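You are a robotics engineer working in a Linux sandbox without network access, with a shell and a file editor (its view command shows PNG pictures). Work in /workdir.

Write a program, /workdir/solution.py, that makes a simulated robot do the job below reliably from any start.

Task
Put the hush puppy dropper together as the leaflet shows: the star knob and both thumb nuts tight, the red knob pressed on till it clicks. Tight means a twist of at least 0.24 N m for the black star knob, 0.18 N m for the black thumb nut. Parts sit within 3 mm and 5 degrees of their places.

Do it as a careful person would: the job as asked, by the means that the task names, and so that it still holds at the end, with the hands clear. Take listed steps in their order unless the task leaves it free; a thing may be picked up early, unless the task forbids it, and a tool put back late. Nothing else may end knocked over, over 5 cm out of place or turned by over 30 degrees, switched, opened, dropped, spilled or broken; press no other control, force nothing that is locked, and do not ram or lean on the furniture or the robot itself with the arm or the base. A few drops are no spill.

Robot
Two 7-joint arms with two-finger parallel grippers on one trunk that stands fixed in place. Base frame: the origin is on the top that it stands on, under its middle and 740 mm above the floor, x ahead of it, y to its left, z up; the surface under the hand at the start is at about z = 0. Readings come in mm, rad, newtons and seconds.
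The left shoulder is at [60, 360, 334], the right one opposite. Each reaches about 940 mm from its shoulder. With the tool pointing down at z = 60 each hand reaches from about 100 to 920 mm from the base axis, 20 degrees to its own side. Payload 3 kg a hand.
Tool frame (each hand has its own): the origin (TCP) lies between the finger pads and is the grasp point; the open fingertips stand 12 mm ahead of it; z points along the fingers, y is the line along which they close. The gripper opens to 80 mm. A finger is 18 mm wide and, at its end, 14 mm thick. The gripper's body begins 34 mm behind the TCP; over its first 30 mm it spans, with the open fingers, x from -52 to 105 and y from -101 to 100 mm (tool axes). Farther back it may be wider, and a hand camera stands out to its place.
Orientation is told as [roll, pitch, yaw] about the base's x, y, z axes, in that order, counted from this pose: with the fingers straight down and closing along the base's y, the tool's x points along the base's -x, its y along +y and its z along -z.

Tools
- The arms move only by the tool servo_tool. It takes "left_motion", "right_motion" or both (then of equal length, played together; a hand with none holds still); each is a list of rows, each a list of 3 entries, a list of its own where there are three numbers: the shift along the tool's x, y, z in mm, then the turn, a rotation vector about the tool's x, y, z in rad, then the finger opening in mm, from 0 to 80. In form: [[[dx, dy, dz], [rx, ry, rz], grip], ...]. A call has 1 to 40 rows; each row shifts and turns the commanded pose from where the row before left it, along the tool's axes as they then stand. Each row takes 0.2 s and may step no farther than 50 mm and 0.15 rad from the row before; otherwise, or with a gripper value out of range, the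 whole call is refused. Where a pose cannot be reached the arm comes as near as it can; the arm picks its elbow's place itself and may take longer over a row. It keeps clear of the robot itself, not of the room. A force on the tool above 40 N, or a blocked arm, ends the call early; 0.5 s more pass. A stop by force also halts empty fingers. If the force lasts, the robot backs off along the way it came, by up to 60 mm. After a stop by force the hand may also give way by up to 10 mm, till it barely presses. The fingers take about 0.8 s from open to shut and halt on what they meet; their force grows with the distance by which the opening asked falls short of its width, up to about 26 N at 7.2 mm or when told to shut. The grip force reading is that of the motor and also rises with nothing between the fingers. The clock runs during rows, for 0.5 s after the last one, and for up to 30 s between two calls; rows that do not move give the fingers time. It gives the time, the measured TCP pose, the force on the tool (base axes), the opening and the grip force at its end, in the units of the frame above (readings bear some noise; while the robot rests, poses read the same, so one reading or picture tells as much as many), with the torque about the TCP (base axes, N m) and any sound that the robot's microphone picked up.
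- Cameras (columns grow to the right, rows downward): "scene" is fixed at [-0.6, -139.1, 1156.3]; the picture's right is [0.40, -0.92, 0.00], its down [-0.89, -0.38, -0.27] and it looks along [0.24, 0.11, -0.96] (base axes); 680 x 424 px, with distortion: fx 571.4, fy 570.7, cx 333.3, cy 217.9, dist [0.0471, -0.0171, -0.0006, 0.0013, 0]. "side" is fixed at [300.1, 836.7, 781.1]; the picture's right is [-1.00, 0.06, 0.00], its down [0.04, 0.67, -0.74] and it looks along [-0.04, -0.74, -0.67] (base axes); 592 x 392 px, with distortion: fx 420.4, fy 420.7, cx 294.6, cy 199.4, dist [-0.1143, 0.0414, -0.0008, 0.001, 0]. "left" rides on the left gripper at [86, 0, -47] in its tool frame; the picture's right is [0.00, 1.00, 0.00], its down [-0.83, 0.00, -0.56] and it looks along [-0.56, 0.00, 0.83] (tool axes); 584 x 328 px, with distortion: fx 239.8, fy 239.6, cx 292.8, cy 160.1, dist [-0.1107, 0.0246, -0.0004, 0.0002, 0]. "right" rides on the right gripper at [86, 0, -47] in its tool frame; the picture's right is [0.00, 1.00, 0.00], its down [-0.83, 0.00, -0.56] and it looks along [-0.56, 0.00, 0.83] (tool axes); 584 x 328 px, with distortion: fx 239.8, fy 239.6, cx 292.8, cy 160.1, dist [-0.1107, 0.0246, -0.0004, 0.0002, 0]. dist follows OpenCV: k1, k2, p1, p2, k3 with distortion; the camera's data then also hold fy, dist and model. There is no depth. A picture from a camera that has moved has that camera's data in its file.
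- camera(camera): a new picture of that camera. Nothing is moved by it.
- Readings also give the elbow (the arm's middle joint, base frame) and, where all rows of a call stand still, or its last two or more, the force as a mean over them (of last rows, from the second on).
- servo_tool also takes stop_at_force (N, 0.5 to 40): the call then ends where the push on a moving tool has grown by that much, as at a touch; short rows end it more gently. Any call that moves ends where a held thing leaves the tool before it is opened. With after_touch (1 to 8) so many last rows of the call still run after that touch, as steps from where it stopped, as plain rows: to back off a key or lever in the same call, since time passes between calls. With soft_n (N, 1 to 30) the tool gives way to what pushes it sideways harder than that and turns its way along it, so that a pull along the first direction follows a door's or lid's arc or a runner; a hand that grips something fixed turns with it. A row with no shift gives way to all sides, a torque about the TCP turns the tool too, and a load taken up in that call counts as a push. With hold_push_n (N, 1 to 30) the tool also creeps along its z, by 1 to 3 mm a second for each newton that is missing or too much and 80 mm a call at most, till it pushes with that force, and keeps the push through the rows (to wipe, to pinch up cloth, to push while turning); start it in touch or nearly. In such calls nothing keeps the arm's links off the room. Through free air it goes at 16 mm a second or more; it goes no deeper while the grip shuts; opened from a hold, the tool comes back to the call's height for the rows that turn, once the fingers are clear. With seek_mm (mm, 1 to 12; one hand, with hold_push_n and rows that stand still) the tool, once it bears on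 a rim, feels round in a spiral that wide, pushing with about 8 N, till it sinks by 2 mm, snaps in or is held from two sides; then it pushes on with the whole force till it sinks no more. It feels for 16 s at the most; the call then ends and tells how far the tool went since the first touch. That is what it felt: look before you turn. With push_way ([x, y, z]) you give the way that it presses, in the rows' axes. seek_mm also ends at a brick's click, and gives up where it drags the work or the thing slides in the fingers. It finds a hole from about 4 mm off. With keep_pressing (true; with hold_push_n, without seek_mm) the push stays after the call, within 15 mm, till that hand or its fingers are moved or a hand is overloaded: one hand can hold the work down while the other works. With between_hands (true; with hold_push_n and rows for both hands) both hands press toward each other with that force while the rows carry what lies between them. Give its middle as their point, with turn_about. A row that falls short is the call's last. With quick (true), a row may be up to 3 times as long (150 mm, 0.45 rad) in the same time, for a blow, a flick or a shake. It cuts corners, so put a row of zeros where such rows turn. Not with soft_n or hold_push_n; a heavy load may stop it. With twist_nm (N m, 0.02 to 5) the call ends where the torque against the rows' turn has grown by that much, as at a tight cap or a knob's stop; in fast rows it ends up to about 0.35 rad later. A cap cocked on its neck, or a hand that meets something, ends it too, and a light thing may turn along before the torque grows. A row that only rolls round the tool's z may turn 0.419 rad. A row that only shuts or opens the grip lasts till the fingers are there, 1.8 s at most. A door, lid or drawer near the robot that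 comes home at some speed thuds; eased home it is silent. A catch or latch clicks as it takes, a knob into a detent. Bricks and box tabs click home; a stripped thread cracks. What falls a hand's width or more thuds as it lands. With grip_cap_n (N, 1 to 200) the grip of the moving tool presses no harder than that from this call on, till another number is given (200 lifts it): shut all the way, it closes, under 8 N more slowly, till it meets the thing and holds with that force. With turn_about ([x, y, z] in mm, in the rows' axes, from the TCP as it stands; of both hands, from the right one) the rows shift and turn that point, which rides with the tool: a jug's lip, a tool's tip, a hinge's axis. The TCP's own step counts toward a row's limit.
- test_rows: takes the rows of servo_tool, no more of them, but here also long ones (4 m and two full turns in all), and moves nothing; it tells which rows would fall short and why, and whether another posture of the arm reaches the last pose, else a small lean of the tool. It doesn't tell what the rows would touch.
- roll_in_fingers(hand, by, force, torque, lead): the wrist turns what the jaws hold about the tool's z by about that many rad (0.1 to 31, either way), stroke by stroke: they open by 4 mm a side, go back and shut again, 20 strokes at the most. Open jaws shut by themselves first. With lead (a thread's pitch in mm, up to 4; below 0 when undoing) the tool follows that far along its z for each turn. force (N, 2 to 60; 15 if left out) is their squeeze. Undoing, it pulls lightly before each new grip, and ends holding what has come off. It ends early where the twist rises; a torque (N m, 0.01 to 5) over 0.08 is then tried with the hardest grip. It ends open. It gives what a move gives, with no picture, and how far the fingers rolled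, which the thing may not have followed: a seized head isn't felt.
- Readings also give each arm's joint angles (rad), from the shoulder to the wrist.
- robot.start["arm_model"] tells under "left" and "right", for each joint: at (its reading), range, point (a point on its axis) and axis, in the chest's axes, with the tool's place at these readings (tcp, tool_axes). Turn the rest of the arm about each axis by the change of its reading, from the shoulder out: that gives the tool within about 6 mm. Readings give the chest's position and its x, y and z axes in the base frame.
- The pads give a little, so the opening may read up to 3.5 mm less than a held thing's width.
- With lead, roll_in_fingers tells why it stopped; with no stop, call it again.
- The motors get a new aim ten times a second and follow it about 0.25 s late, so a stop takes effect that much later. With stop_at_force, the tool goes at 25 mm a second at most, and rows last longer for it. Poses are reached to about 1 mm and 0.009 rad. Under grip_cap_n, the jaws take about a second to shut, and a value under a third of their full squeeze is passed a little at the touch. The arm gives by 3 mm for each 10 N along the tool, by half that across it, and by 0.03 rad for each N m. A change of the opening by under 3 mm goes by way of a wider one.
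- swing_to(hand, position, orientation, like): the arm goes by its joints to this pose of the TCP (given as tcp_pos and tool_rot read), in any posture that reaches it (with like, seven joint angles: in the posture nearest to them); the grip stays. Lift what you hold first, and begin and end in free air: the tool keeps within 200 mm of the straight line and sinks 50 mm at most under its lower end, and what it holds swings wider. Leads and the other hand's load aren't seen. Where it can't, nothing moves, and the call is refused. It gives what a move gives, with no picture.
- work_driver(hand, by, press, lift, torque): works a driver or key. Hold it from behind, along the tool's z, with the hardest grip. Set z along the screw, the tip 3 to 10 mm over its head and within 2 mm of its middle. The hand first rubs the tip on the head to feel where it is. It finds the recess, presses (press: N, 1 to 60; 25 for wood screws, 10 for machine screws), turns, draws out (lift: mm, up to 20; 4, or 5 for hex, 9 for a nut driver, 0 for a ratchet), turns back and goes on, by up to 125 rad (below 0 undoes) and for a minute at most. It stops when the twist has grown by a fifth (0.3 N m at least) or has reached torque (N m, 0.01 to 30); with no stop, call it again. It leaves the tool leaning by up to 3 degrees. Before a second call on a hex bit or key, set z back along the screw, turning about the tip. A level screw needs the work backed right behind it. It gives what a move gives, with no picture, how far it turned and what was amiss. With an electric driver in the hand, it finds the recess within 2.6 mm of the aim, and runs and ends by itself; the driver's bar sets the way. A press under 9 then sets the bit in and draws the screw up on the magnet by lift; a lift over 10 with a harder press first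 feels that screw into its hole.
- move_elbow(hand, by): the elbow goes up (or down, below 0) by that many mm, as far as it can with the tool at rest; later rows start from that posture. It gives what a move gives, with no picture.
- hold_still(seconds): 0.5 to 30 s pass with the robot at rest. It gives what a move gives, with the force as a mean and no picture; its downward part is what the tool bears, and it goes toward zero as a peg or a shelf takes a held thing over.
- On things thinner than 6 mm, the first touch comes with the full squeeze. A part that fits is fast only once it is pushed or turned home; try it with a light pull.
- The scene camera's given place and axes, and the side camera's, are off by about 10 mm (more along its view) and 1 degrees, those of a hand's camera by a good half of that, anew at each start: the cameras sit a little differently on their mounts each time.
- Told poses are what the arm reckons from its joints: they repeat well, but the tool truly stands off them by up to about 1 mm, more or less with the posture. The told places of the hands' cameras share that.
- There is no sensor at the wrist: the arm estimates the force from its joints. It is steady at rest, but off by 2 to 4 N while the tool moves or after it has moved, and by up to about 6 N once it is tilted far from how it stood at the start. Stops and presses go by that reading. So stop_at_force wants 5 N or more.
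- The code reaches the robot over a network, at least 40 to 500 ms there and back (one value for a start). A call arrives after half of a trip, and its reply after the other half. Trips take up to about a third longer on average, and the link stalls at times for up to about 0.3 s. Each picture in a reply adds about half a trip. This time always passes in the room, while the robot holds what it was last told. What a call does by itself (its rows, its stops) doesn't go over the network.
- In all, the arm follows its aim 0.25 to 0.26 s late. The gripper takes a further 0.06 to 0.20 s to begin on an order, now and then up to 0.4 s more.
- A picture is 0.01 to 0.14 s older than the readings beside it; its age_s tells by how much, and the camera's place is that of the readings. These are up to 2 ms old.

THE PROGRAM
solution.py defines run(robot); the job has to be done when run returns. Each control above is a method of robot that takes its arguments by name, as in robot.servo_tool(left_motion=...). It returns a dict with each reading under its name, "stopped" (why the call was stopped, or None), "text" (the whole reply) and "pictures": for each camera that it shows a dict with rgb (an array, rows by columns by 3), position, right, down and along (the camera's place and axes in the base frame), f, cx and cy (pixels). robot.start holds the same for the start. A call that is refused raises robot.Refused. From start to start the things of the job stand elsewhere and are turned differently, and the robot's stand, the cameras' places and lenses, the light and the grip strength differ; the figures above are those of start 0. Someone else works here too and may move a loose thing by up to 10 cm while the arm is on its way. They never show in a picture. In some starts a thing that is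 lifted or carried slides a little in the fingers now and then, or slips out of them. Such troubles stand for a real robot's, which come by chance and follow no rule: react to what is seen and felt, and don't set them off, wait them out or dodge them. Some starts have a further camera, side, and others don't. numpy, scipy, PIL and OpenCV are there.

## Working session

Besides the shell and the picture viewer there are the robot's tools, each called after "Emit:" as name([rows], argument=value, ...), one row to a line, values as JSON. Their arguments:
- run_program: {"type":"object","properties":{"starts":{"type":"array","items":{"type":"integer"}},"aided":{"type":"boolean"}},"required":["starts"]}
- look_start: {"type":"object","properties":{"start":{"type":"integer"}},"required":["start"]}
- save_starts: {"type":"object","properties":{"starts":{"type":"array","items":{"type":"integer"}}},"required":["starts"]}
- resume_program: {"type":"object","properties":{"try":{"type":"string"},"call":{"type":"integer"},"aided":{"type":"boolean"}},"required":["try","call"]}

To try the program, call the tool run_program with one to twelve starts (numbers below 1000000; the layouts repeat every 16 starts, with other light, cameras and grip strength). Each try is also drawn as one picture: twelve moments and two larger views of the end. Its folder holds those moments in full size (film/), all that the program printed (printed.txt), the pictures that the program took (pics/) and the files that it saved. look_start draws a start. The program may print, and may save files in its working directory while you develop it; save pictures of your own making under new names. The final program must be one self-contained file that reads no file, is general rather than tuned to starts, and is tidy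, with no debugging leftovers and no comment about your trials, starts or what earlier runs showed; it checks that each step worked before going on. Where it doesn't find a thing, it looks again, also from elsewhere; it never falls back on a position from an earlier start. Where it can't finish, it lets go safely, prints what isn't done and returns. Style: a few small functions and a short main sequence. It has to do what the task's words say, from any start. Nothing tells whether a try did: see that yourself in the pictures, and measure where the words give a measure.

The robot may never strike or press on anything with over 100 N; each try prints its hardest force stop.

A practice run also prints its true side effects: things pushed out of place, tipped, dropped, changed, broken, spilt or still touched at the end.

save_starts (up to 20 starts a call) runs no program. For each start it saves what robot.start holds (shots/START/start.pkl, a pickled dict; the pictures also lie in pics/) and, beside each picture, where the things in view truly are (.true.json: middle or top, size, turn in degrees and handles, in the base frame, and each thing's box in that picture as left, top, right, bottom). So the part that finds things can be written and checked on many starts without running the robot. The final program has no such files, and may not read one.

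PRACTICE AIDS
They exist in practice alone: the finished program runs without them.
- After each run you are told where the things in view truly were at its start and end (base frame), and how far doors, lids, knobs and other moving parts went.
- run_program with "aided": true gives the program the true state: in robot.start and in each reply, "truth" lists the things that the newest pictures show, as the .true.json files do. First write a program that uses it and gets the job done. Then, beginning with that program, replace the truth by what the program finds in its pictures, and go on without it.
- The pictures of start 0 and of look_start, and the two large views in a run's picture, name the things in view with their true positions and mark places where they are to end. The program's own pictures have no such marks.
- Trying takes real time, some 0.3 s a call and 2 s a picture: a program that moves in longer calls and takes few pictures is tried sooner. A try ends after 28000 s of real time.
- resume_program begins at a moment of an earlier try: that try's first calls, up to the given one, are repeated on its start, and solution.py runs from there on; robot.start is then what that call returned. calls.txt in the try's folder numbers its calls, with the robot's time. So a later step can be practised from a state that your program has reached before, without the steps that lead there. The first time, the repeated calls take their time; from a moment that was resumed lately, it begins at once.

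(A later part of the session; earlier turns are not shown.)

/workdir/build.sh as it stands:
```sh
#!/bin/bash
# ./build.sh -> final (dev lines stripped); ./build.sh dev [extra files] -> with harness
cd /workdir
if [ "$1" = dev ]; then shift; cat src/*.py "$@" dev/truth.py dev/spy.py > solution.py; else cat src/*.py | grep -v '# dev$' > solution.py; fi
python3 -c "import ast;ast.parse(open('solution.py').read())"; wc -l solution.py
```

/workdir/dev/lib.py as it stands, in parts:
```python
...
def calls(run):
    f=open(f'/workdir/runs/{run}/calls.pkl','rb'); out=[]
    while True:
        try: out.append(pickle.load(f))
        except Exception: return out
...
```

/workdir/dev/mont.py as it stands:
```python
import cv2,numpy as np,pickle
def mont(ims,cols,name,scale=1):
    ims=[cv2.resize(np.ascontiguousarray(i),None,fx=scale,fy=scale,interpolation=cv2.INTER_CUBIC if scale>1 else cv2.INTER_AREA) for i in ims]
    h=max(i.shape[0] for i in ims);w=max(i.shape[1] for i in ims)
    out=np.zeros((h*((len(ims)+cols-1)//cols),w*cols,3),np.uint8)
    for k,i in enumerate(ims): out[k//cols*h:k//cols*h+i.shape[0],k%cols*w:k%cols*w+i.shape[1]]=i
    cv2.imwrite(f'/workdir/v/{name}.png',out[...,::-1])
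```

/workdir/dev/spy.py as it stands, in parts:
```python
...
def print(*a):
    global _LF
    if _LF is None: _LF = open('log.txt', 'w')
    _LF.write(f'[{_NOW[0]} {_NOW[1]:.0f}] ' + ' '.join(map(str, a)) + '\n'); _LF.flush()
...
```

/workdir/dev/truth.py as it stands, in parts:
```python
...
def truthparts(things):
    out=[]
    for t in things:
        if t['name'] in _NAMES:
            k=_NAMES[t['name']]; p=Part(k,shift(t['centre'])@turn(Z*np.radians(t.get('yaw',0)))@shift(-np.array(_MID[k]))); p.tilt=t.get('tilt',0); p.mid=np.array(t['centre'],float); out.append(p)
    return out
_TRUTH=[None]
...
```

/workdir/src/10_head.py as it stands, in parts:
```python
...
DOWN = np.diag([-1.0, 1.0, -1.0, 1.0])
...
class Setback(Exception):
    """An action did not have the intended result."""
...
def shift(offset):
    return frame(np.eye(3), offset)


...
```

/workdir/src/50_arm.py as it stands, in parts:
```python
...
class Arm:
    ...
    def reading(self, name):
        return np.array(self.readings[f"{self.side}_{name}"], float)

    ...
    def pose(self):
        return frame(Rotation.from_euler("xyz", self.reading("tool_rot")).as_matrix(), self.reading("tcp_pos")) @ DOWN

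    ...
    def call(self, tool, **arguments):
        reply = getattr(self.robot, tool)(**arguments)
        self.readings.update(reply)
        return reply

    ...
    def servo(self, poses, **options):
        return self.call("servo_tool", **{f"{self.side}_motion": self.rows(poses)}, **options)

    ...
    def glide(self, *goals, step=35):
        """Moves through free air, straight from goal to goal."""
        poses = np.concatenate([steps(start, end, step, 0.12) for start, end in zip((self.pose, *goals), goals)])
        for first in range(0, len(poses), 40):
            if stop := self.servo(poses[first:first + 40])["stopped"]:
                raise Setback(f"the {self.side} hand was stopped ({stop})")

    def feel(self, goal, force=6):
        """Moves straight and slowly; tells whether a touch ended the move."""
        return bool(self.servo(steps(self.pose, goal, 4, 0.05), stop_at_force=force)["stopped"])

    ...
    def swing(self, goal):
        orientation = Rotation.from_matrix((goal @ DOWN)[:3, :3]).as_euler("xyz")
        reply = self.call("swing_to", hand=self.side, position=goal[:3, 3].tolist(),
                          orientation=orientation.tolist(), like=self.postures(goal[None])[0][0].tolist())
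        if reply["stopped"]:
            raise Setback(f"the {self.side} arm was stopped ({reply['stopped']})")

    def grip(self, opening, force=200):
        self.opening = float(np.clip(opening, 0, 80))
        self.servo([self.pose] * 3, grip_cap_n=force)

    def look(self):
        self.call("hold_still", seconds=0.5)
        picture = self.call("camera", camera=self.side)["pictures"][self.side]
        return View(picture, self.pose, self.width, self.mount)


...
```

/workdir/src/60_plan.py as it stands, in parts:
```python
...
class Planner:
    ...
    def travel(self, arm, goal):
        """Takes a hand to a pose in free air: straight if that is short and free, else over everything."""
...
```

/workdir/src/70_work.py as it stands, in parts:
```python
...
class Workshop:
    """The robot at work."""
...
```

```bash
cd /workdir && cat runs/013_start2/log.txt runs/013_start18/log.txt | cut -c1-100
```

```text
[5 7] [360. -30.  19.] [ 242.  -128.    52.5]
[7 8] try [360. -30.  19.] 0 [310. -35.  21.]
[10 15] STOP servo_tool stopped in row 8 (right hand): the force on the tool changed by as much as w
[10 15]  touch w 21.5 f 0.0 tcp [359.5 -12.2  32.3] rel [  0.5 -17.8 -14.3] 0
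[11 16]  gripped w 8.7 f 22.6 tcp [359.5 -12.3  32.5] rel [  0.5 -18.7 -13.5] 2
[14 19]  lifted w 8.7 f 23.3 tcp [360.9 -11.8  70.1] rel [  0.1 -18.2 -13.1] 1
[18 24]  carried w 8.7 f 22.4 tcp [359.1 -12.6  51.9] rel [ -0.1 -18.4 -13.9] 1
[21 27]  down w 8.7 f 23.0 tcp [360.  -11.5  32.2] rel [  0.  -18.5 -13.2] 1
[24 30]  open w 20.7 f 0.2 tcp [360.  -11.5  32.3] rel [  0.  -18.5 -13.3] 0
[27 33] try [360. -30.  19.] 0 [310. -35.  21.]
[30 38] STOP servo_tool stopped in row 8 (right hand): the force on the tool changed by as much as w
[30 38]  touch w 20.7 f 0.1 tcp [359.9 -12.   32.1] rel [  0.1 -18.  -14.1] 0
[31 40]  gripped w 8.7 f 22.9 tcp [359.7 -12.1  32.3] rel [  0.3 -18.9 -13.3] 0
[34 43]  lifted w 8.7 f 23.1 tcp [360.  -12.2  70.7] rel [  0.  -18.8 -13.7] 1
[38 48]  carried w 8.7 f 23.3 tcp [359.7  -9.3  52.6] rel [  0.3 -18.7 -13.6] 0
[41 51]  down w 8.7 f 22.9 tcp [360.   -9.1  33. ] rel [  0.  -18.9 -14. ] 0
[44 54]  open w 20.7 f 0.1 tcp [360.  -9.  33.] rel [  0. -19. -14.] 0
[47 57] try [360. -28.  19.] 0 [310. -33.  21.]
[50 62] STOP servo_tool stopped in row 6 (right hand): the force on the tool changed by as much as w
[50 62]  touch w 20.7 f 0.1 tcp [360.3  -9.9  32.3] rel [ -0.3 -18.1 -14.3] 0
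[51 63]  gripped w 8.6 f 22.8 tcp [360.4  -9.9  32.3] rel [  0.6 -19.1 -13.3] 0
[54 66]  lifted w 8.6 f 23.2 tcp [359.5  -9.9  70.7] rel [  0.5 -19.1 -13.7] 0
[58 72]  carried w 8.6 f 22.6 tcp [360.2  -8.6  52.6] rel [  0.8 -18.4 -13.6] 1
[61 75]  down w 8.6 f 22.9 tcp [359.6  -8.5  32.8] rel [  0.4 -18.5 -13.8] 1
[64 78]  open w 21.5 f 0.0 tcp [359.5  -8.5  32.8] rel [  1.5 -20.5 -13.8] 0
[67 80] try [361. -29.  19.] 0 [310. -34.  21.]
[70 86] STOP servo_tool stopped in row 8 (right hand): the force on the tool changed by as much as w
[70 86]  touch w 21.5 f 0.1 tcp [361.3 -10.9  32.2] rel [ -0.3 -18.1 -13.2] 0
[71 87]  gripped w 8.6 f 23.2 tcp [361.4 -10.9  32.2] rel [  0.6 -19.1 -13.2] 0
[74 90]  lifted w 8.6 f 23.4 tcp [360.6 -11.6  70.4] rel [  0.4 -18.4 -13.4] 1
[78 95]  carried w 8.6 f 22.7 tcp [359.9 -10.8  51.9] rel [  1.1 -19.2 -13.9] 0
[81 98]  down w 8.6 f 23.1 tcp [360.3 -10.7  33. ] rel [  0.7 -18.3 -14. ] 0
[84 101]  open w 21.5 f 0.2 tcp [360.3 -10.7  32.9] rel [  0.7 -18.3 -13.9] 0
[87 104] try [361. -29.  19.] 0 [310. -34.  21.]
[90 109] STOP servo_tool stopped in row 7 (right hand): the force on the tool changed by as much as 
[90 109]  touch w 21.5 f 0.0 tcp [361.  -11.1  32. ] rel [  0.  -17.9 -13. ] 0
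[91 111]  gripped w 8.6 f 23.1 tcp [361.  -11.1  32. ] rel [  1.  -18.9 -13. ] 0
[94 116]  lifted w 8.6 f 23.1 tcp [361.2 -11.6  71.6] rel [  0.8 -18.4 -13.6] 0
[98 121]  carried w 8.6 f 23.6 tcp [359.  -10.7  53.2] rel [  1.  -18.3 -14.2] 0
[101 124]  down w 8.6 f 23.0 tcp [358.9 -10.6  32.6] rel [  1.1 -18.4 -13.6] 0
[104 127]  open w 21.5 f 0.1 tcp [358.9 -10.7  32.5] rel [  1.1 -18.3 -13.5] 0
[107 130] try [360. -29.  19.] 0 [310. -34.  21.]
[110 135] STOP servo_tool stopped in row 7 (right hand): the force on the tool changed by as much as
[110 135]  touch w 21.7 f 0.1 tcp [360.2 -10.6  32. ] rel [ -0.2 -18.4 -14. ] 0
[111 137]  gripped w 8.6 f 22.8 tcp [360.3 -10.8  32.2] rel [  0.7 -19.2 -13.2] 0
[114 141]  lifted w 8.6 f 23.2 tcp [360.  -11.   70.9] rel [  1.  -19.  -13.9] 0
[118 147]  carried w 8.6 f 23.0 tcp [358.8  -9.1  53.3] rel [  1.2 -18.9 -14.3] 0
[121 150]  down w 8.6 f 22.7 tcp [358.7  -9.   32.7] rel [  1.3 -19.  -13.7] 0
[124 153]  open w 21.5 f 0.1 tcp [358.7  -9.   32.7] rel [  1.3 -19.  -13.7] 0
[127 156] try [360. -28.  19.] 0 [310. -33.  21.]
[130 161] STOP servo_tool stopped in row 9 (right hand): the force on the tool changed by as much as
[130 161]  touch w 21.5 f 0.0 tcp [360.4  -9.6  32.1] rel [ -0.4 -18.4 -14.1] 0
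[131 163]  gripped w 8.7 f 23.0 tcp [360.4  -9.6  32.2] rel [  0.6 -18.4 -13.2] 3
[132 164] STOP servo_tool stopped in row 3 (right hand): the held thing left the tool; the commanded
[135 167]  lifted w 0.0 f 15.5 tcp [359.9 -10.4  70.6] rel [  2.1 -17.6 -51.6] 0
[135 167]  lost w 0.0 f 15.5 tcp [359.9 -10.4  70.6] rel [  2.1 -17.6 -51.6] 0
[138 170]  open w 21.1 f 0.1 tcp [359.9 -10.4  70.6] rel [  2.1 -17.6 -51.6] 0
[139 171] END wall 252 cpu 1 MB 121
[5 6] [360. -30.  19.] [ 242.  -128.    52.5]
[7 8] try [360. -30.  19.] 0 [310. -35.  21.]
[11 14]  gripped w 45.9 f 28.6 tcp [359.8 -30.2  22.1] rel [ 0.2  0.2 -3.1] 1
[14 17]  lifted w 22.3 f 28.4 tcp [360.  -30.7  62.7] rel [  0.   -0.3 -10.7] 0
[18 22]  carried w 22.2 f 28.8 tcp [358.6 -30.9  49.3] rel [  1.4  -0.1 -11.3] 0
[21 24]  down w 22.2 f 28.7 tcp [359.  -30.6  33.7] rel [  1.   -0.4 -10.7] 0
[24 27]  open w 60.1 f 0.1 tcp [359.1 -30.7  33.7] rel [  0.9  -0.3 -14.7] 0
[27 29] try [360. -31.  19.] 0 [309. -36.  21.]
[31 35]  gripped w 45.9 f 16.8 tcp [360.5 -30.7  22.6] rel [-0.5 -0.3 -3.6] 1
[32 36] STOP servo_tool stopped in row 3 (right hand): the held thing left the tool; the commanded p
[35 38]  lifted w 42.1 f 0.1 tcp [359.9 -31.1  62.8] rel [  1.1   0.1 -43.8] 0
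[35 38]  lost w 42.1 f 0.1 tcp [359.9 -31.1  62.8] rel [  1.1   0.1 -43.8] 0
[38 41]  open w 60.1 f 0.0 tcp [359.9 -31.1  62.8] rel [  1.1   0.1 -43.8] 0
[41 44] try [361. -31.  19.] 0 [309. -36.  21.]
[45 50]  gripped w 45.8 f 28.7 tcp [361.  -29.9  22.8] rel [ 0.  -0.1 -2.8] 3
[48 53]  lifted w 22.3 f 25.0 tcp [360.6 -31.6  62.1] rel [  1.4  -0.4 -10.1] 1
[52 58]  carried w 22.3 f 25.1 tcp [357.8 -29.4  49.2] rel [  2.2   0.4 -10.2] 1
[55 60]  down w 22.3 f 24.8 tcp [357.  -29.8  33. ] rel [  2.   -0.2 -10. ] 1
[58 63]  open w 60.3 f 0.1 tcp [357.1 -29.8  33. ] rel [  1.9  -0.2 -14. ] 0
[61 66] try [359. -30.  19.] 0 [309. -35.  21.]
[65 72]  gripped w 45.0 f 12.5 tcp [358.6 -30.1  22.2] rel [ 0.4  0.1 -3.2] 0
[66 73] STOP servo_tool stopped in row 3 (right hand): the held thing left the tool; the commanded p
[69 75]  lifted w 42.1 f 0.1 tcp [358.4 -30.6  61.5] rel [  0.6   0.6 -42.5] 0
[69 75]  lost w 42.1 f 0.1 tcp [358.4 -30.6  61.5] rel [  0.6   0.6 -42.5] 0
[72 78]  open w 60.1 f 0.0 tcp [358.4 -30.7  61.4] rel [  0.6   0.7 -42.4] 0
[75 80] try [359. -30.  19.] 0 [309. -35.  21.]
[79 86]  gripped w 44.7 f 29.1 tcp [359.6 -30.6  22.2] rel [-0.6 -0.4 -3.2] 1
[82 91]  lifted w 22.6 f 25.1 tcp [359.  -30.1  63. ] rel [-1.   0.1 -9. ] 1
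[86 96]  carried w 22.6 f 24.8 tcp [360.6 -30.7  48. ] rel [-0.6 -0.3 -9. ] 0
[89 98]  down w 22.5 f 24.6 tcp [360.9 -30.3  32.3] rel [-0.9  0.3 -9.3] 0
[92 101]  open w 59.5 f 0.1 tcp [360.9 -30.3  32.2] rel [ -0.9   0.3 -13.2] 0
[95 104] try [360. -30.  19.] 0 [310. -35.  21.]
[99 109]  gripped w 45.0 f 11.1 tcp [360.1 -30.   22. ] rel [-0.1  0.  -3. ] 0
[100 111] STOP servo_tool stopped in row 3 (right hand): the held thing left the tool; the commanded
[103 114]  lifted w 42.1 f 0.1 tcp [359.8 -30.3  62.5] rel [  0.2   0.3 -43.5] 0
[103 114]  lost w 42.1 f 0.1 tcp [359.8 -30.3  62.5] rel [  0.2   0.3 -43.5] 0
[106 116]  open w 60.1 f 0.1 tcp [359.8 -30.3  62.4] rel [  0.2   0.3 -43.4] 0
[109 119] try [360. -30.  19.] 0 [310. -35.  21.]
[113 124]  gripped w 44.9 f 29.0 tcp [360.1 -29.5  22.6] rel [-1.1  0.5 -2.6] 3
[116 129]  lifted w 37.5 f 25.3 tcp [359.9 -28.8  63.3] rel [-0.9 -0.2 -3.3] 1
[120 135]  carried w 37.5 f 25.2 tcp [ 243.8 -130.5   96.1] rel [-0.8  0.5 -4.1] 3
[123 137]  down w 37.5 f 25.5 tcp [ 244.  -129.9   90.3] rel [-1.  -0.1 -3.3] 5
[126 140]  open w 60.4 f 0.1 tcp [ 244.9 -129.6   89.3] rel [  4.1   5.6 -54.3] 8
[127 141] END wall 212 cpu 1 MB 122
```

```bash
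cd /workdir && cat > dev/x_ring.py <<'E'

def run(robot):
    import os
    w = Workshop(robot); arm = w.arms[1]; start=int(os.getcwd().split('start')[-1]) if 'start' in os.getcwd() else 0
    def thing(k='ring'): return next(p for p in truthparts(_TRUTH[0]) if p.kind==k)
    def state(s): print(s, 'w', arm.width, 'f', arm.reading('grasp_force'), 'z', arm.pose[2,3].round(1), 'rel', thing().mid-arm.pose[:3,3], thing().tilt)
    w.travel(arm, shift((300,-100,250))@DOWN); arm.look()
    for i in range(9):
        arm.look(); c = thing().mid; print('try', c, thing().tilt, thing('bridge').mid)
        if thing().tilt>6: break
        tool = shift(c+4*Z)@DOWN; arm.opening=58.
        arm.glide(shift(25*Z)@tool); arm.feel(shift(5*Z)@tool); arm.feel(tool)
        arm.grip(40, 200 if start==2 else 9); state(' gripped')
        try:
            for h in (4,5.5,7,8.5,10):
                arm.servo([shift(h*Z)@tool]); arm.call('hold_still',seconds=.7); state('  up')
                if arm.width<42: break
            arm.glide(shift(40*Z)@tool, step=8); state(' lifted')
            rel=thing().mid-arm.pose[:3,3]
            if rel[2]<-20: raise Setback('no')
            last = i==8
            goal=shift((thing('bridge').mid+(50,5,-2) if not last else thing('nozzle').mid+16.5*Z)-rel)@DOWN
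            arm.glide(shift(150*Z)@tool); arm.swing(shift(100*Z)@goal); arm.glide(shift(30*Z)@goal); arm.glide(shift(20*Z)@goal,step=3); state(' carried')
            arm.feel(shift((9 if last else 4)*Z)@goal); state(' down')
        except Setback as e: state(' lost')
        arm.grip(60); state(' open'); arm.glide(shift(80*Z)@arm.pose)
E
./build.sh dev dev/x_ring.py
```

```text
1383 solution.py
```

Emit:
run_program(starts=[2,18], aided=true)

```text
start 2: the program ran to its end; ended at 201 s after 158 calls; force stops 0; side effects: none; picture: runs/014_start2/film.png
truly, at the start (base frame, mm): dropper stand middle [353.0, 197.0, 59.0], turned -92.0 degrees; white drip cup middle [100.0, 21.0, 13.0], turned -44.0 degrees; hopper arm middle [350.0, 353.0, 30.0], turned 77.0 degrees; white nozzle middle [242.0, -128.0, 36.0], turned 171.0 degrees; red sealing ring middle [360.0, -30.0, 19.0], turned -90.0 degrees; batter hopper middle [380.0, 556.0, 60.0], turned -27.0 degrees; valve plunger middle [445.0, 50.0, 72.0], turned -90.0 degrees; valve spring middle [399.0, -130.0, 24.0], turned -115.0 degrees; teal bridge middle [310.0, -35.0, 21.0], turned -90.0 degrees; black star knob middle [302.0, -224.0, 14.0], turned -174.0 degrees; black thumb nut middle [184.0, 156.0, 7.0], turned 52.0 degrees; black thumb nut middle [234.0, -214.0, 7.0], turned -111.0 degrees; red lift knob middle [462.0, -241.0, 19.0], turned 105.0 degrees; dropper leaflet middle [609.0, -48.0, 133.0], turned -87.0 degrees; blue napkin middle [480.0, -392.0, 25.0], its own corners [[474.0, -430.0, 5.0], [546.0, -447.0, 11.0], [532.0, -431.0, 34.0], [450.0, -332.0, 5.0]], 23% lying open; white linen tray middle [400.0, -412.0, 13.0], turned 0.0 degrees
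truly, at the end (base frame, mm): dropper stand middle [353.0, 197.0, 59.0], turned -92.0 degrees; white drip cup middle [100.0, 21.0, 13.0], turned -44.0 degrees; hopper arm middle [350.0, 353.0, 30.0], turned 77.0 degrees; white nozzle middle [242.0, -129.0, 36.0], turned 171.0 degrees; red sealing ring middle [361.0, -31.0, 19.0], turned -105.0 degrees; batter hopper middle [380.0, 556.0, 60.0], turned -27.0 degrees; valve plunger middle [445.0, 49.0, 72.0], turned -90.0 degrees; valve spring middle [399.0, -131.0, 24.0], turned -115.0 degrees; teal bridge middle [310.0, -36.0, 21.0], turned -90.0 degrees; black star knob middle [302.0, -224.0, 14.0], turned -174.0 degrees; black thumb nut middle [184.0, 156.0, 7.0], turned 52.0 degrees; black thumb nut middle [234.0, -214.0, 7.0], turned -111.0 degrees; red lift knob middle [462.0, -241.0, 19.0], turned 105.0 degrees; yellow peg board middle [350.0, -36.0, 14.0], turned -90.0 degrees; dropper leaflet middle [609.0, -48.0, 133.0], turned -87.0 degrees; yellow t-shirt middle [311.0, 808.0, 41.0], its own corners (two of the hem, then the upper outer ends) [[230.0, 820.0, 6.0], [315.0, 835.0, 5.0], [332.0, 708.0, 5.0], [257.0, 884.0, 6.0]], the middle of its top edge [394.0, 740.0, 6.0], 16% lying open

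start 18: the program ran to its end; ended at 225 s after 173 calls; force stops 0; side effects: none; picture: runs/014_start18/film.png
truly, at the start (base frame, mm): dropper stand middle [353.0, 196.0, 59.0], turned -92.0 degrees; white drip cup middle [100.0, 21.0, 13.0], turned -44.0 degrees; hopper arm middle [351.0, 353.0, 30.0], turned 77.0 degrees; white nozzle middle [242.0, -128.0, 36.0], turned 171.0 degrees; red sealing ring middle [360.0, -30.0, 19.0], turned -90.0 degrees; batter hopper middle [380.0, 556.0, 60.0], turned -27.0 degrees; valve plunger middle [445.0, 50.0, 72.0], turned -90.0 degrees; valve spring middle [399.0, -130.0, 24.0], turned -115.0 degrees; teal bridge middle [310.0, -35.0, 21.0], turned -90.0 degrees; black star knob middle [302.0, -224.0, 14.0], turned -174.0 degrees; black thumb nut middle [184.0, 156.0, 7.0], turned 52.0 degrees; black thumb nut middle [234.0, -215.0, 7.0], turned -111.0 degrees; red lift knob middle [462.0, -241.0, 19.0], turned 105.0 degrees; dropper leaflet middle [609.0, -48.0, 133.0], turned -87.0 degrees; blue napkin middle [480.0, -393.0, 25.0], its own corners [[474.0, -431.0, 5.0], [546.0, -448.0, 11.0], [532.0, -432.0, 34.0], [450.0, -332.0, 5.0]], 23% lying open; yellow peg board middle [350.0, -35.0, 14.0], turned -90.0 degrees
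truly, at the end (base frame, mm): dropper stand middle [353.0, 196.0, 59.0], turned -92.0 degrees; white drip cup middle [100.0, 21.0, 13.0], turned -44.0 degrees; hopper arm middle [351.0, 353.0, 30.0], turned 77.0 degrees; white nozzle middle [242.0, -130.0, 36.0], turned 171.0 degrees; red sealing ring middle [360.0, -36.0, 21.0], turned -75.0 degrees; batter hopper middle [380.0, 556.0, 60.0], turned -27.0 degrees; valve plunger middle [445.0, 48.0, 72.0], turned -90.0 degrees; valve spring middle [399.0, -132.0, 24.0], turned -115.0 degrees; teal bridge middle [310.0, -37.0, 21.0], turned -90.0 degrees; black star knob middle [302.0, -224.0, 14.0], turned -174.0 degrees; black thumb nut middle [184.0, 156.0, 7.0], turned 52.0 degrees; black thumb nut middle [234.0, -215.0, 7.0], turned -111.0 degrees; red lift knob middle [462.0, -241.0, 19.0], turned 105.0 degrees; yellow peg board middle [350.0, -37.0, 14.0], turned -90.0 degrees; dropper leaflet middle [609.0, -48.0, 133.0], turned -87.0 degrees; yellow t-shirt middle [311.0, 808.0, 41.0], its own corners (two of the hem, then the upper outer ends) [[231.0, 820.0, 6.0], [315.0, 835.0, 5.0], [332.0, 707.0, 5.0], [257.0, 884.0, 6.0]], the middle of its top edge [394.0, 739.0, 6.0], 16% lying open
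```

```bash
cd /workdir && cat runs/014_start2/log.txt runs/014_start18/log.txt | cut -c1-80 | sed 's/^\[[0-9 ]*\]//' | grep -v -e gripped -e carried
```

```text
 try [360. -30.  19.] 0 [310. -35.  21.]
   up w 46.4 f 15.0 z 26.9 rel [ 0.1  0.  -6.9] 1
   up w 46.2 f 14.8 z 28.8 rel [ 0.   0.  -8.8] 1
   up w 46.2 f 14.7 z 29.6 rel [ 0.   0.  -9.6] 1
   up w 46.2 f 14.8 z 31.5 rel [  0.1   0.1 -11.5] 1
   up w 46.2 f 14.5 z 33.1 rel [ -0.1  -0.3 -13.1] 1
 STOP servo_tool stopped in row 3 (right hand): the held thing left the t
  lost w 39.7 f 0.0 z 40.5 rel [ -0.3   0.9 -21.5] 0
  open w 59.9 f 0.0 z 40.5 rel [ -0.2   0.9 -21.5] 0
 try [360. -29.  19.] 0 [310. -35.  21.]
   up w 46.4 f 15.6 z 26.5 rel [-0.3 -0.3 -7.5] 2
   up w 46.2 f 15.1 z 28.8 rel [-0.6 -0.3 -7.8] 3
   up w 46.2 f 14.7 z 30.0 rel [  0.5  -0.2 -10. ] 2
   up w 46.0 f 14.8 z 31.3 rel [ -0.6   0.4 -11.3] 1
   up w 39.5 f 0.1 z 33.3 rel [ -0.4  -0.7 -14.3] 0
 STOP servo_tool stopped in row 1 (right hand): the held thing left the t
  lost w 39.5 f 0.1 z 33.8 rel [ -0.4  -0.6 -14.8] 0
  open w 59.7 f 0.1 z 33.6 rel [ -0.3  -0.6 -14.6] 0
 try [359. -30.  19.] 0 [310. -34.  21.]
   up w 40.3 f 1.8 z 27.1 rel [-0.7 -0.2 -6.1] 0
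 STOP servo_tool stopped in row 3 (right hand): the held thing left the t
  lost w 39.7 f 1.2 z 34.6 rel [-0.8 -0.3 -7.6] 1
  open w 59.7 f 0.1 z 34.5 rel [ -0.7  -0.2 -15.5] 0
 try [358. -30.  19.] 0 [310. -35.  21.]
   up w 45.0 f 12.1 z 26.3 rel [ 0.5 -0.1 -6.3] 0
   up w 45.0 f 12.2 z 28.3 rel [ 0.8  0.  -8.3] 0
   up w 45.0 f 12.1 z 30.2 rel [  0.7   0.2 -10.2] 0
   up w 44.8 f 12.3 z 31.3 rel [  0.7  -0.2 -11.3] 0
   up w 44.8 f 12.3 z 33.3 rel [  0.9   0.1 -13.3] 0
 STOP servo_tool stopped in row 3 (right hand): the held thing left the t
  lost w 39.7 f 0.0 z 43.5 rel [  0.8  -0.2 -24.5] 0
  open w 59.7 f 0.1 z 43.4 rel [  1.   -0.1 -24.4] 0
 try [359. -30.  19.] 0 [310. -35.  21.]
   up w 40.3 f 1.6 z 26.8 rel [ 0.1 -0.4 -5.8] 2
 STOP servo_tool stopped in row 5 (right hand): the held thing left the 
  lost w 40.3 f 1.7 z 55.6 rel [ 0.4  0.3 -8.6] 0
  open w 60.2 f 0.1 z 56.3 rel [  0.6  -0.2 -37.3] 0
 try [360. -31.  19.] 0 [310. -35.  21.]
 STOP servo_tool stopped in row 1 (right hand): the held thing left the 
   up w 44.6 f 11.4 z 27.0 rel [-0.2  0.  -8. ] 0
   up w 44.8 f 11.1 z 28.4 rel [ 0.  -0.1 -8.4] 0
   up w 45.0 f 12.2 z 29.8 rel [-0.1  0.  -9.8] 0
   up w 44.8 f 12.2 z 31.9 rel [  0.   -0.2 -11.9] 1
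   up w 44.8 f 12.2 z 32.8 rel [ -0.2  -0.1 -12.8] 1
 STOP servo_tool stopped in row 3 (right hand): the held thing left the
  lost w 39.7 f 0.1 z 40.7 rel [ -0.2  -0.3 -21.7] 0
  open w 59.7 f 0.1 z 40.7 rel [ -0.1  -0.2 -21.7] 0
 try [360. -31.  19.] 0 [310. -35.  21.]
 STOP servo_tool stopped in row 1 (right hand): the held thing left the
   up w 40.1 f 2.0 z 26.2 rel [ 0.3 -0.4 -6.2] 0
  lifted w 39.7 f 1.7 z 62.7 rel [  0.4  -0.5 -12.7] 1
  down w 39.1 f 0.1 z 35.4 rel [  0.5  -0.4 -16.4] 0
  open w 60.0 f 0.0 z 35.4 rel [  0.4  -0.3 -16.4] 0
 try [360. -31.  19.] 0 [310. -36.  21.]
   up w 45.0 f 13.6 z 26.5 rel [ 0.5 -0.2 -6.5] 0
   up w 45.0 f 13.4 z 28.3 rel [ 0.5 -0.3 -8.3] 2
 STOP servo_tool stopped in row 1 (right hand): the held thing left the
   up w 40.1 f 2.1 z 30.3 rel [  0.3   0.  -10.3] 0
  lifted w 39.3 f 0.1 z 62.7 rel [  1.1  -0.2 -16.7] 0
  down w 39.1 f 0.1 z 40.0 rel [  1.5   0.3 -21. ] 0
  open w 60.0 f 0.0 z 39.9 rel [  1.6   0.3 -20.9] 0
 try [361. -31.  19.] 0 [310. -36.  21.]
 STOP servo_tool stopped in row 1 (right hand): the held thing left the
   up w 45.0 f 14.4 z 27.0 rel [-0.2 -0.3 -8. ] 1
   up w 45.0 f 13.8 z 28.0 rel [-0.2 -0.2 -8. ] 1
 STOP servo_tool stopped in row 1 (right hand): the held thing left the
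   up w 44.8 f 12.4 z 30.2 rel [  0.3  -0.2 -11.2] 0
   up w 44.8 f 12.9 z 31.2 rel [  0.2   0.  -11.2] 0
 STOP servo_tool stopped in row 1 (right hand): the held thing left the
   up w 40.1 f 2.5 z 33.6 rel [  0.3   0.1 -13.6] 1
  lifted w 39.1 f 0.1 z 62.9 rel [  0.3   0.5 -43.9] 0
  lost w 39.1 f 0.1 z 62.9 rel [  0.3   0.5 -43.9] 0
  open w 60.2 f 0.0 z 62.7 rel [  0.1   0.1 -43.7] 0
 END wall 347 cpu 1 MB 121
 try [360. -30.  19.] 0 [310. -35.  21.]
   up w 46.5 f 10.6 z 26.8 rel [-0.5  0.3 -6.8] 1
   up w 46.4 f 10.9 z 28.4 rel [-1.   0.  -9.4] 1
   up w 46.2 f 10.0 z 30.1 rel [ -0.1   0.3 -11.1] 1
   up w 46.2 f 9.7 z 30.9 rel [ -0.2  -0.1 -10.9] 0
   up w 46.2 f 10.7 z 33.4 rel [ -0.4  -0.1 -13.4] 1
 STOP servo_tool stopped in row 3 (right hand): the held thing left the t
  lost w 40.5 f 0.0 z 41.6 rel [ -0.9  -0.7 -22.6] 0
  open w 59.5 f 0.0 z 41.5 rel [ -0.8  -0.7 -22.5] 0
 try [360. -30.  19.] 0 [310. -35.  21.]
   up w 46.5 f 11.2 z 26.1 rel [-0.5  0.2 -6.1] 1
   up w 46.4 f 10.3 z 28.9 rel [ 0.3  0.2 -8.9] 1
   up w 46.4 f 9.0 z 30.2 rel [ -0.5   0.3 -10.2] 1
   up w 46.4 f 11.4 z 31.1 rel [  0.3  -0.5 -11.1] 2
   up w 46.2 f 10.4 z 33.4 rel [ -0.2  -0.1 -13.4] 1
 STOP servo_tool stopped in row 3 (right hand): the held thing left the t
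  lost w 41.2 f 0.1 z 41.6 rel [ -0.3  -0.1 -22.6] 0
  open w 60.1 f 0.1 z 41.5 rel [ -0.4  -0.2 -22.5] 0
 try [360. -30.  19.] 0 [310. -35.  21.]
   up w 46.6 f 9.2 z 26.7 rel [ 0.   0.2 -7.7] 0
   up w 46.4 f 11.2 z 28.2 rel [-0.2  0.1 -8.2] 0
   up w 46.4 f 10.2 z 30.1 rel [ -0.2   0.  -10.1] 0
   up w 46.2 f 10.6 z 31.5 rel [ -0.1  -0.1 -12.5] 0
   up w 46.2 f 9.8 z 33.0 rel [ -0.5   0.4 -14. ] 0
 STOP servo_tool stopped in row 3 (right hand): the held thing left the t
  lost w 43.4 f 0.1 z 43.2 rel [  0.3  -0.1 -24.2] 0
  open w 59.5 f 0.2 z 42.9 rel [  0.3   0.3 -23.9] 0
 try [360. -30.  19.] 0 [310. -35.  21.]
   up w 46.4 f 10.6 z 26.6 rel [ 0.4  0.3 -7.6] 0
   up w 46.4 f 9.8 z 28.8 rel [-0.2  0.  -8.8] 0
   up w 46.4 f 8.6 z 29.9 rel [ 0.2  0.4 -9.9] 0
   up w 46.2 f 8.8 z 31.6 rel [  0.5   0.5 -12.6] 1
   up w 46.2 f 10.8 z 32.7 rel [ -0.2   0.2 -12.7] 1
 STOP servo_tool stopped in row 3 (right hand): the held thing left the 
  lost w 40.9 f 0.1 z 43.1 rel [  0.    0.3 -24.1] 0
  open w 60.0 f 0.1 z 43.1 rel [  0.    0.3 -24.1] 0
 try [360. -30.  19.] 0 [310. -35.  21.]
   up w 46.5 f 9.6 z 26.4 rel [-0.1  0.3 -6.4] 0
   up w 46.4 f 10.9 z 29.4 rel [ 0.7 -0.2 -9.4] 1
   up w 46.4 f 10.5 z 29.5 rel [-0.3 -0.1 -9.5] 1
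   up w 46.2 f 10.6 z 31.7 rel [ -0.2   0.4 -11.7] 1
   up w 46.2 f 9.1 z 32.4 rel [  0.5  -0.1 -12.4] 1
 STOP servo_tool stopped in row 3 (right hand): the held thing left the 
  lost w 40.0 f 0.1 z 41.4 rel [  1.3   0.2 -22.4] 0
  open w 60.1 f 0.1 z 40.5 rel [  1.4   0.1 -21.5] 0
 try [362. -30.  19.] 0 [310. -35.  21.]
   up w 45.1 f 11.3 z 27.0 rel [ 0.  0. -7.] 1
   up w 45.0 f 11.4 z 28.7 rel [-0.8 -0.4 -9.7] 1
   up w 45.0 f 11.0 z 29.6 rel [-0.5  0.3 -9.6] 1
 STOP servo_tool stopped in row 1 (right hand): the held thing left the
   up w 45.0 f 9.3 z 32.1 rel [  0.1   0.3 -13.1] 0
   up w 45.0 f 9.6 z 33.3 rel [ -0.3   0.1 -13.3] 0
 STOP servo_tool stopped in row 3 (right hand): the held thing left the
  lost w 40.4 f 0.1 z 42.8 rel [ -1.   -1.3 -23.8] 0
  open w 60.4 f 0.0 z 42.6 rel [ -0.5  -1.  -23.6] 0
 try [362. -31.  19.] 0 [310. -35.  21.]
 STOP servo_tool stopped in row 1 (right hand): the held thing left the
   up w 39.8 f 1.0 z 27.3 rel [ 0.1 -0.3 -6.3] 4
  lifted w 39.8 f 0.9 z 62.8 rel [ 0.1  0.6 -8.8] 4
 STOP servo_tool stopped in row 4 (right hand): the force on the tool c
  down w 39.4 f 0.1 z 33.3 rel [  1.   -1.8 -15.3] 0
  open w 60.4 f 0.0 z 33.3 rel [  1.   -1.7 -14.3] 0
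 try [361. -32.  19.] 0 [310. -35.  21.]
   up w 45.1 f 9.4 z 27.1 rel [-0.6 -0.1 -7.1] 5
   up w 45.1 f 10.3 z 28.1 rel [-0.8 -0.3 -7.1] 5
   up w 45.0 f 11.0 z 30.0 rel [-0.2  0.1 -9. ] 5
   up w 45.0 f 10.9 z 31.4 rel [  0.   -0.1 -11.4] 4
 STOP servo_tool stopped in row 1 (right hand): the held thing left the
   up w 42.0 f 1.0 z 33.2 rel [ -0.3  -1.8 -14.2] 2
  lifted w 41.5 f 0.0 z 62.5 rel [ -0.2  -1.1 -43.5] 0
  lost w 41.5 f 0.0 z 62.5 rel [ -0.2  -1.1 -43.5] 0
  open w 59.5 f 0.0 z 62.4 rel [ -0.1  -1.1 -43.4] 0
 try [361. -33.  19.] 0 [310. -36.  21.]
   up w 45.0 f 9.7 z 27.2 rel [-1.1 -0.2 -7.2] 4
   up w 45.1 f 10.3 z 28.1 rel [-1.1 -0.3 -8.1] 4
   up w 45.1 f 9.3 z 30.7 rel [-1.   0.  -9.7] 6
   up w 45.0 f 10.5 z 31.2 rel [ -0.7   0.1 -10.2] 6
 STOP servo_tool stopped in row 1 (right hand): the held thing left the
   up w 40.4 f 0.1 z 33.4 rel [ -0.4  -2.9 -12.4] 7
  lifted w 40.2 f 0.1 z 62.2 rel [ -0.4  -2.9 -41.2] 9
  lost w 40.2 f 0.1 z 62.2 rel [ -0.4  -2.9 -41.2] 9
  open w 60.1 f 0.0 z 63.3 rel [ -0.6  -2.7 -42.3] 9
 END wall 395 cpu 1 MB 121
```

```bash
cd /workdir
python3 - <<'E'
exec(open('dev/lib.py').read())
C=calls('009_start11')
for i in (195,196,197,198,199,200):
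    n,k,r=C[i]; print(n,r['right_wrist_torque'],r['right_tool_rot'],r['right_gripper_width'],r['right_joint angles'][6],[x for x in r.keys() if not x.startswith(('left','right','chest'))])
for t in C[212][2]['truth']:
    if 'star' in t['name'] or 'stand' in t['name']: print(t)
print(C[0][2]['arm_model']['right']['range'])
E
```

```text
servo_tool [0.15, 0.15, -0.1] [-0.007, -0.011, 1.862] 34.7 -0.948 ['stopped', 'text', 'time_s', 'stopped in row 4 (right hand)', 'truth', 'pictures']
servo_tool [-0.09, -0.02, 0.06] [0.0, -0.012, 1.86] 34.6 -0.951 ['stopped', 'text', 'time_s', 'the right tool went since the first touch', 'stopped in row 5 (right hand)', 'truth', 'pictures']
roll_in_fingers [0.11, 0.01, 0.07] [0.005, 0.01, -1.291] 54.0 2.079 ['stopped', 'text', 'time_s', 'fingers rolled', 'strokes', 'truth', 'pictures']
roll_in_fingers [-0.15, -0.05, 0.06] [0.005, 0.007, -1.297] 53.9 2.073 ['stopped', 'text', 'time_s', 'fingers rolled', 'strokes', 'truth', 'pictures']
roll_in_fingers [0.17, 0.0, 0.05] [0.0, -0.009, 1.173] 53.5 -0.145 ['stopped', 'text', 'time_s', 'fingers rolled', 'strokes', 'truth', 'pictures']
servo_tool [0.2, 0.06, 0.02] [0.0, -0.009, 1.173] 44.5 -0.145 ['stopped', 'text', 'time_s', 'truth', 'pictures']
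{'name': 'dropper stand', 'centre': [374.0, 145.0, 59.0], 'size': [130.0, 190.0, 117.0], 'yaw': -91.0, 'tilt': 0, 'foot_top_z': [0.0, 117.0]}
{'name': 'black star knob', 'centre': [444.0, 144.0, 118.0], 'size': [36.0, 36.0, 28.0], 'yaw': 52.0, 'tilt': 0, 'foot_top_z': [104.0, 132.0]}
[[-2.86234, 2.86234], [-1.72788, 1.72788], [-2.86234, 2.86234], [0.10472, 3.03687], [-2.86234, 2.86234], [-0.57596, 3.12414], [-3.64774, 2.07694]]
```

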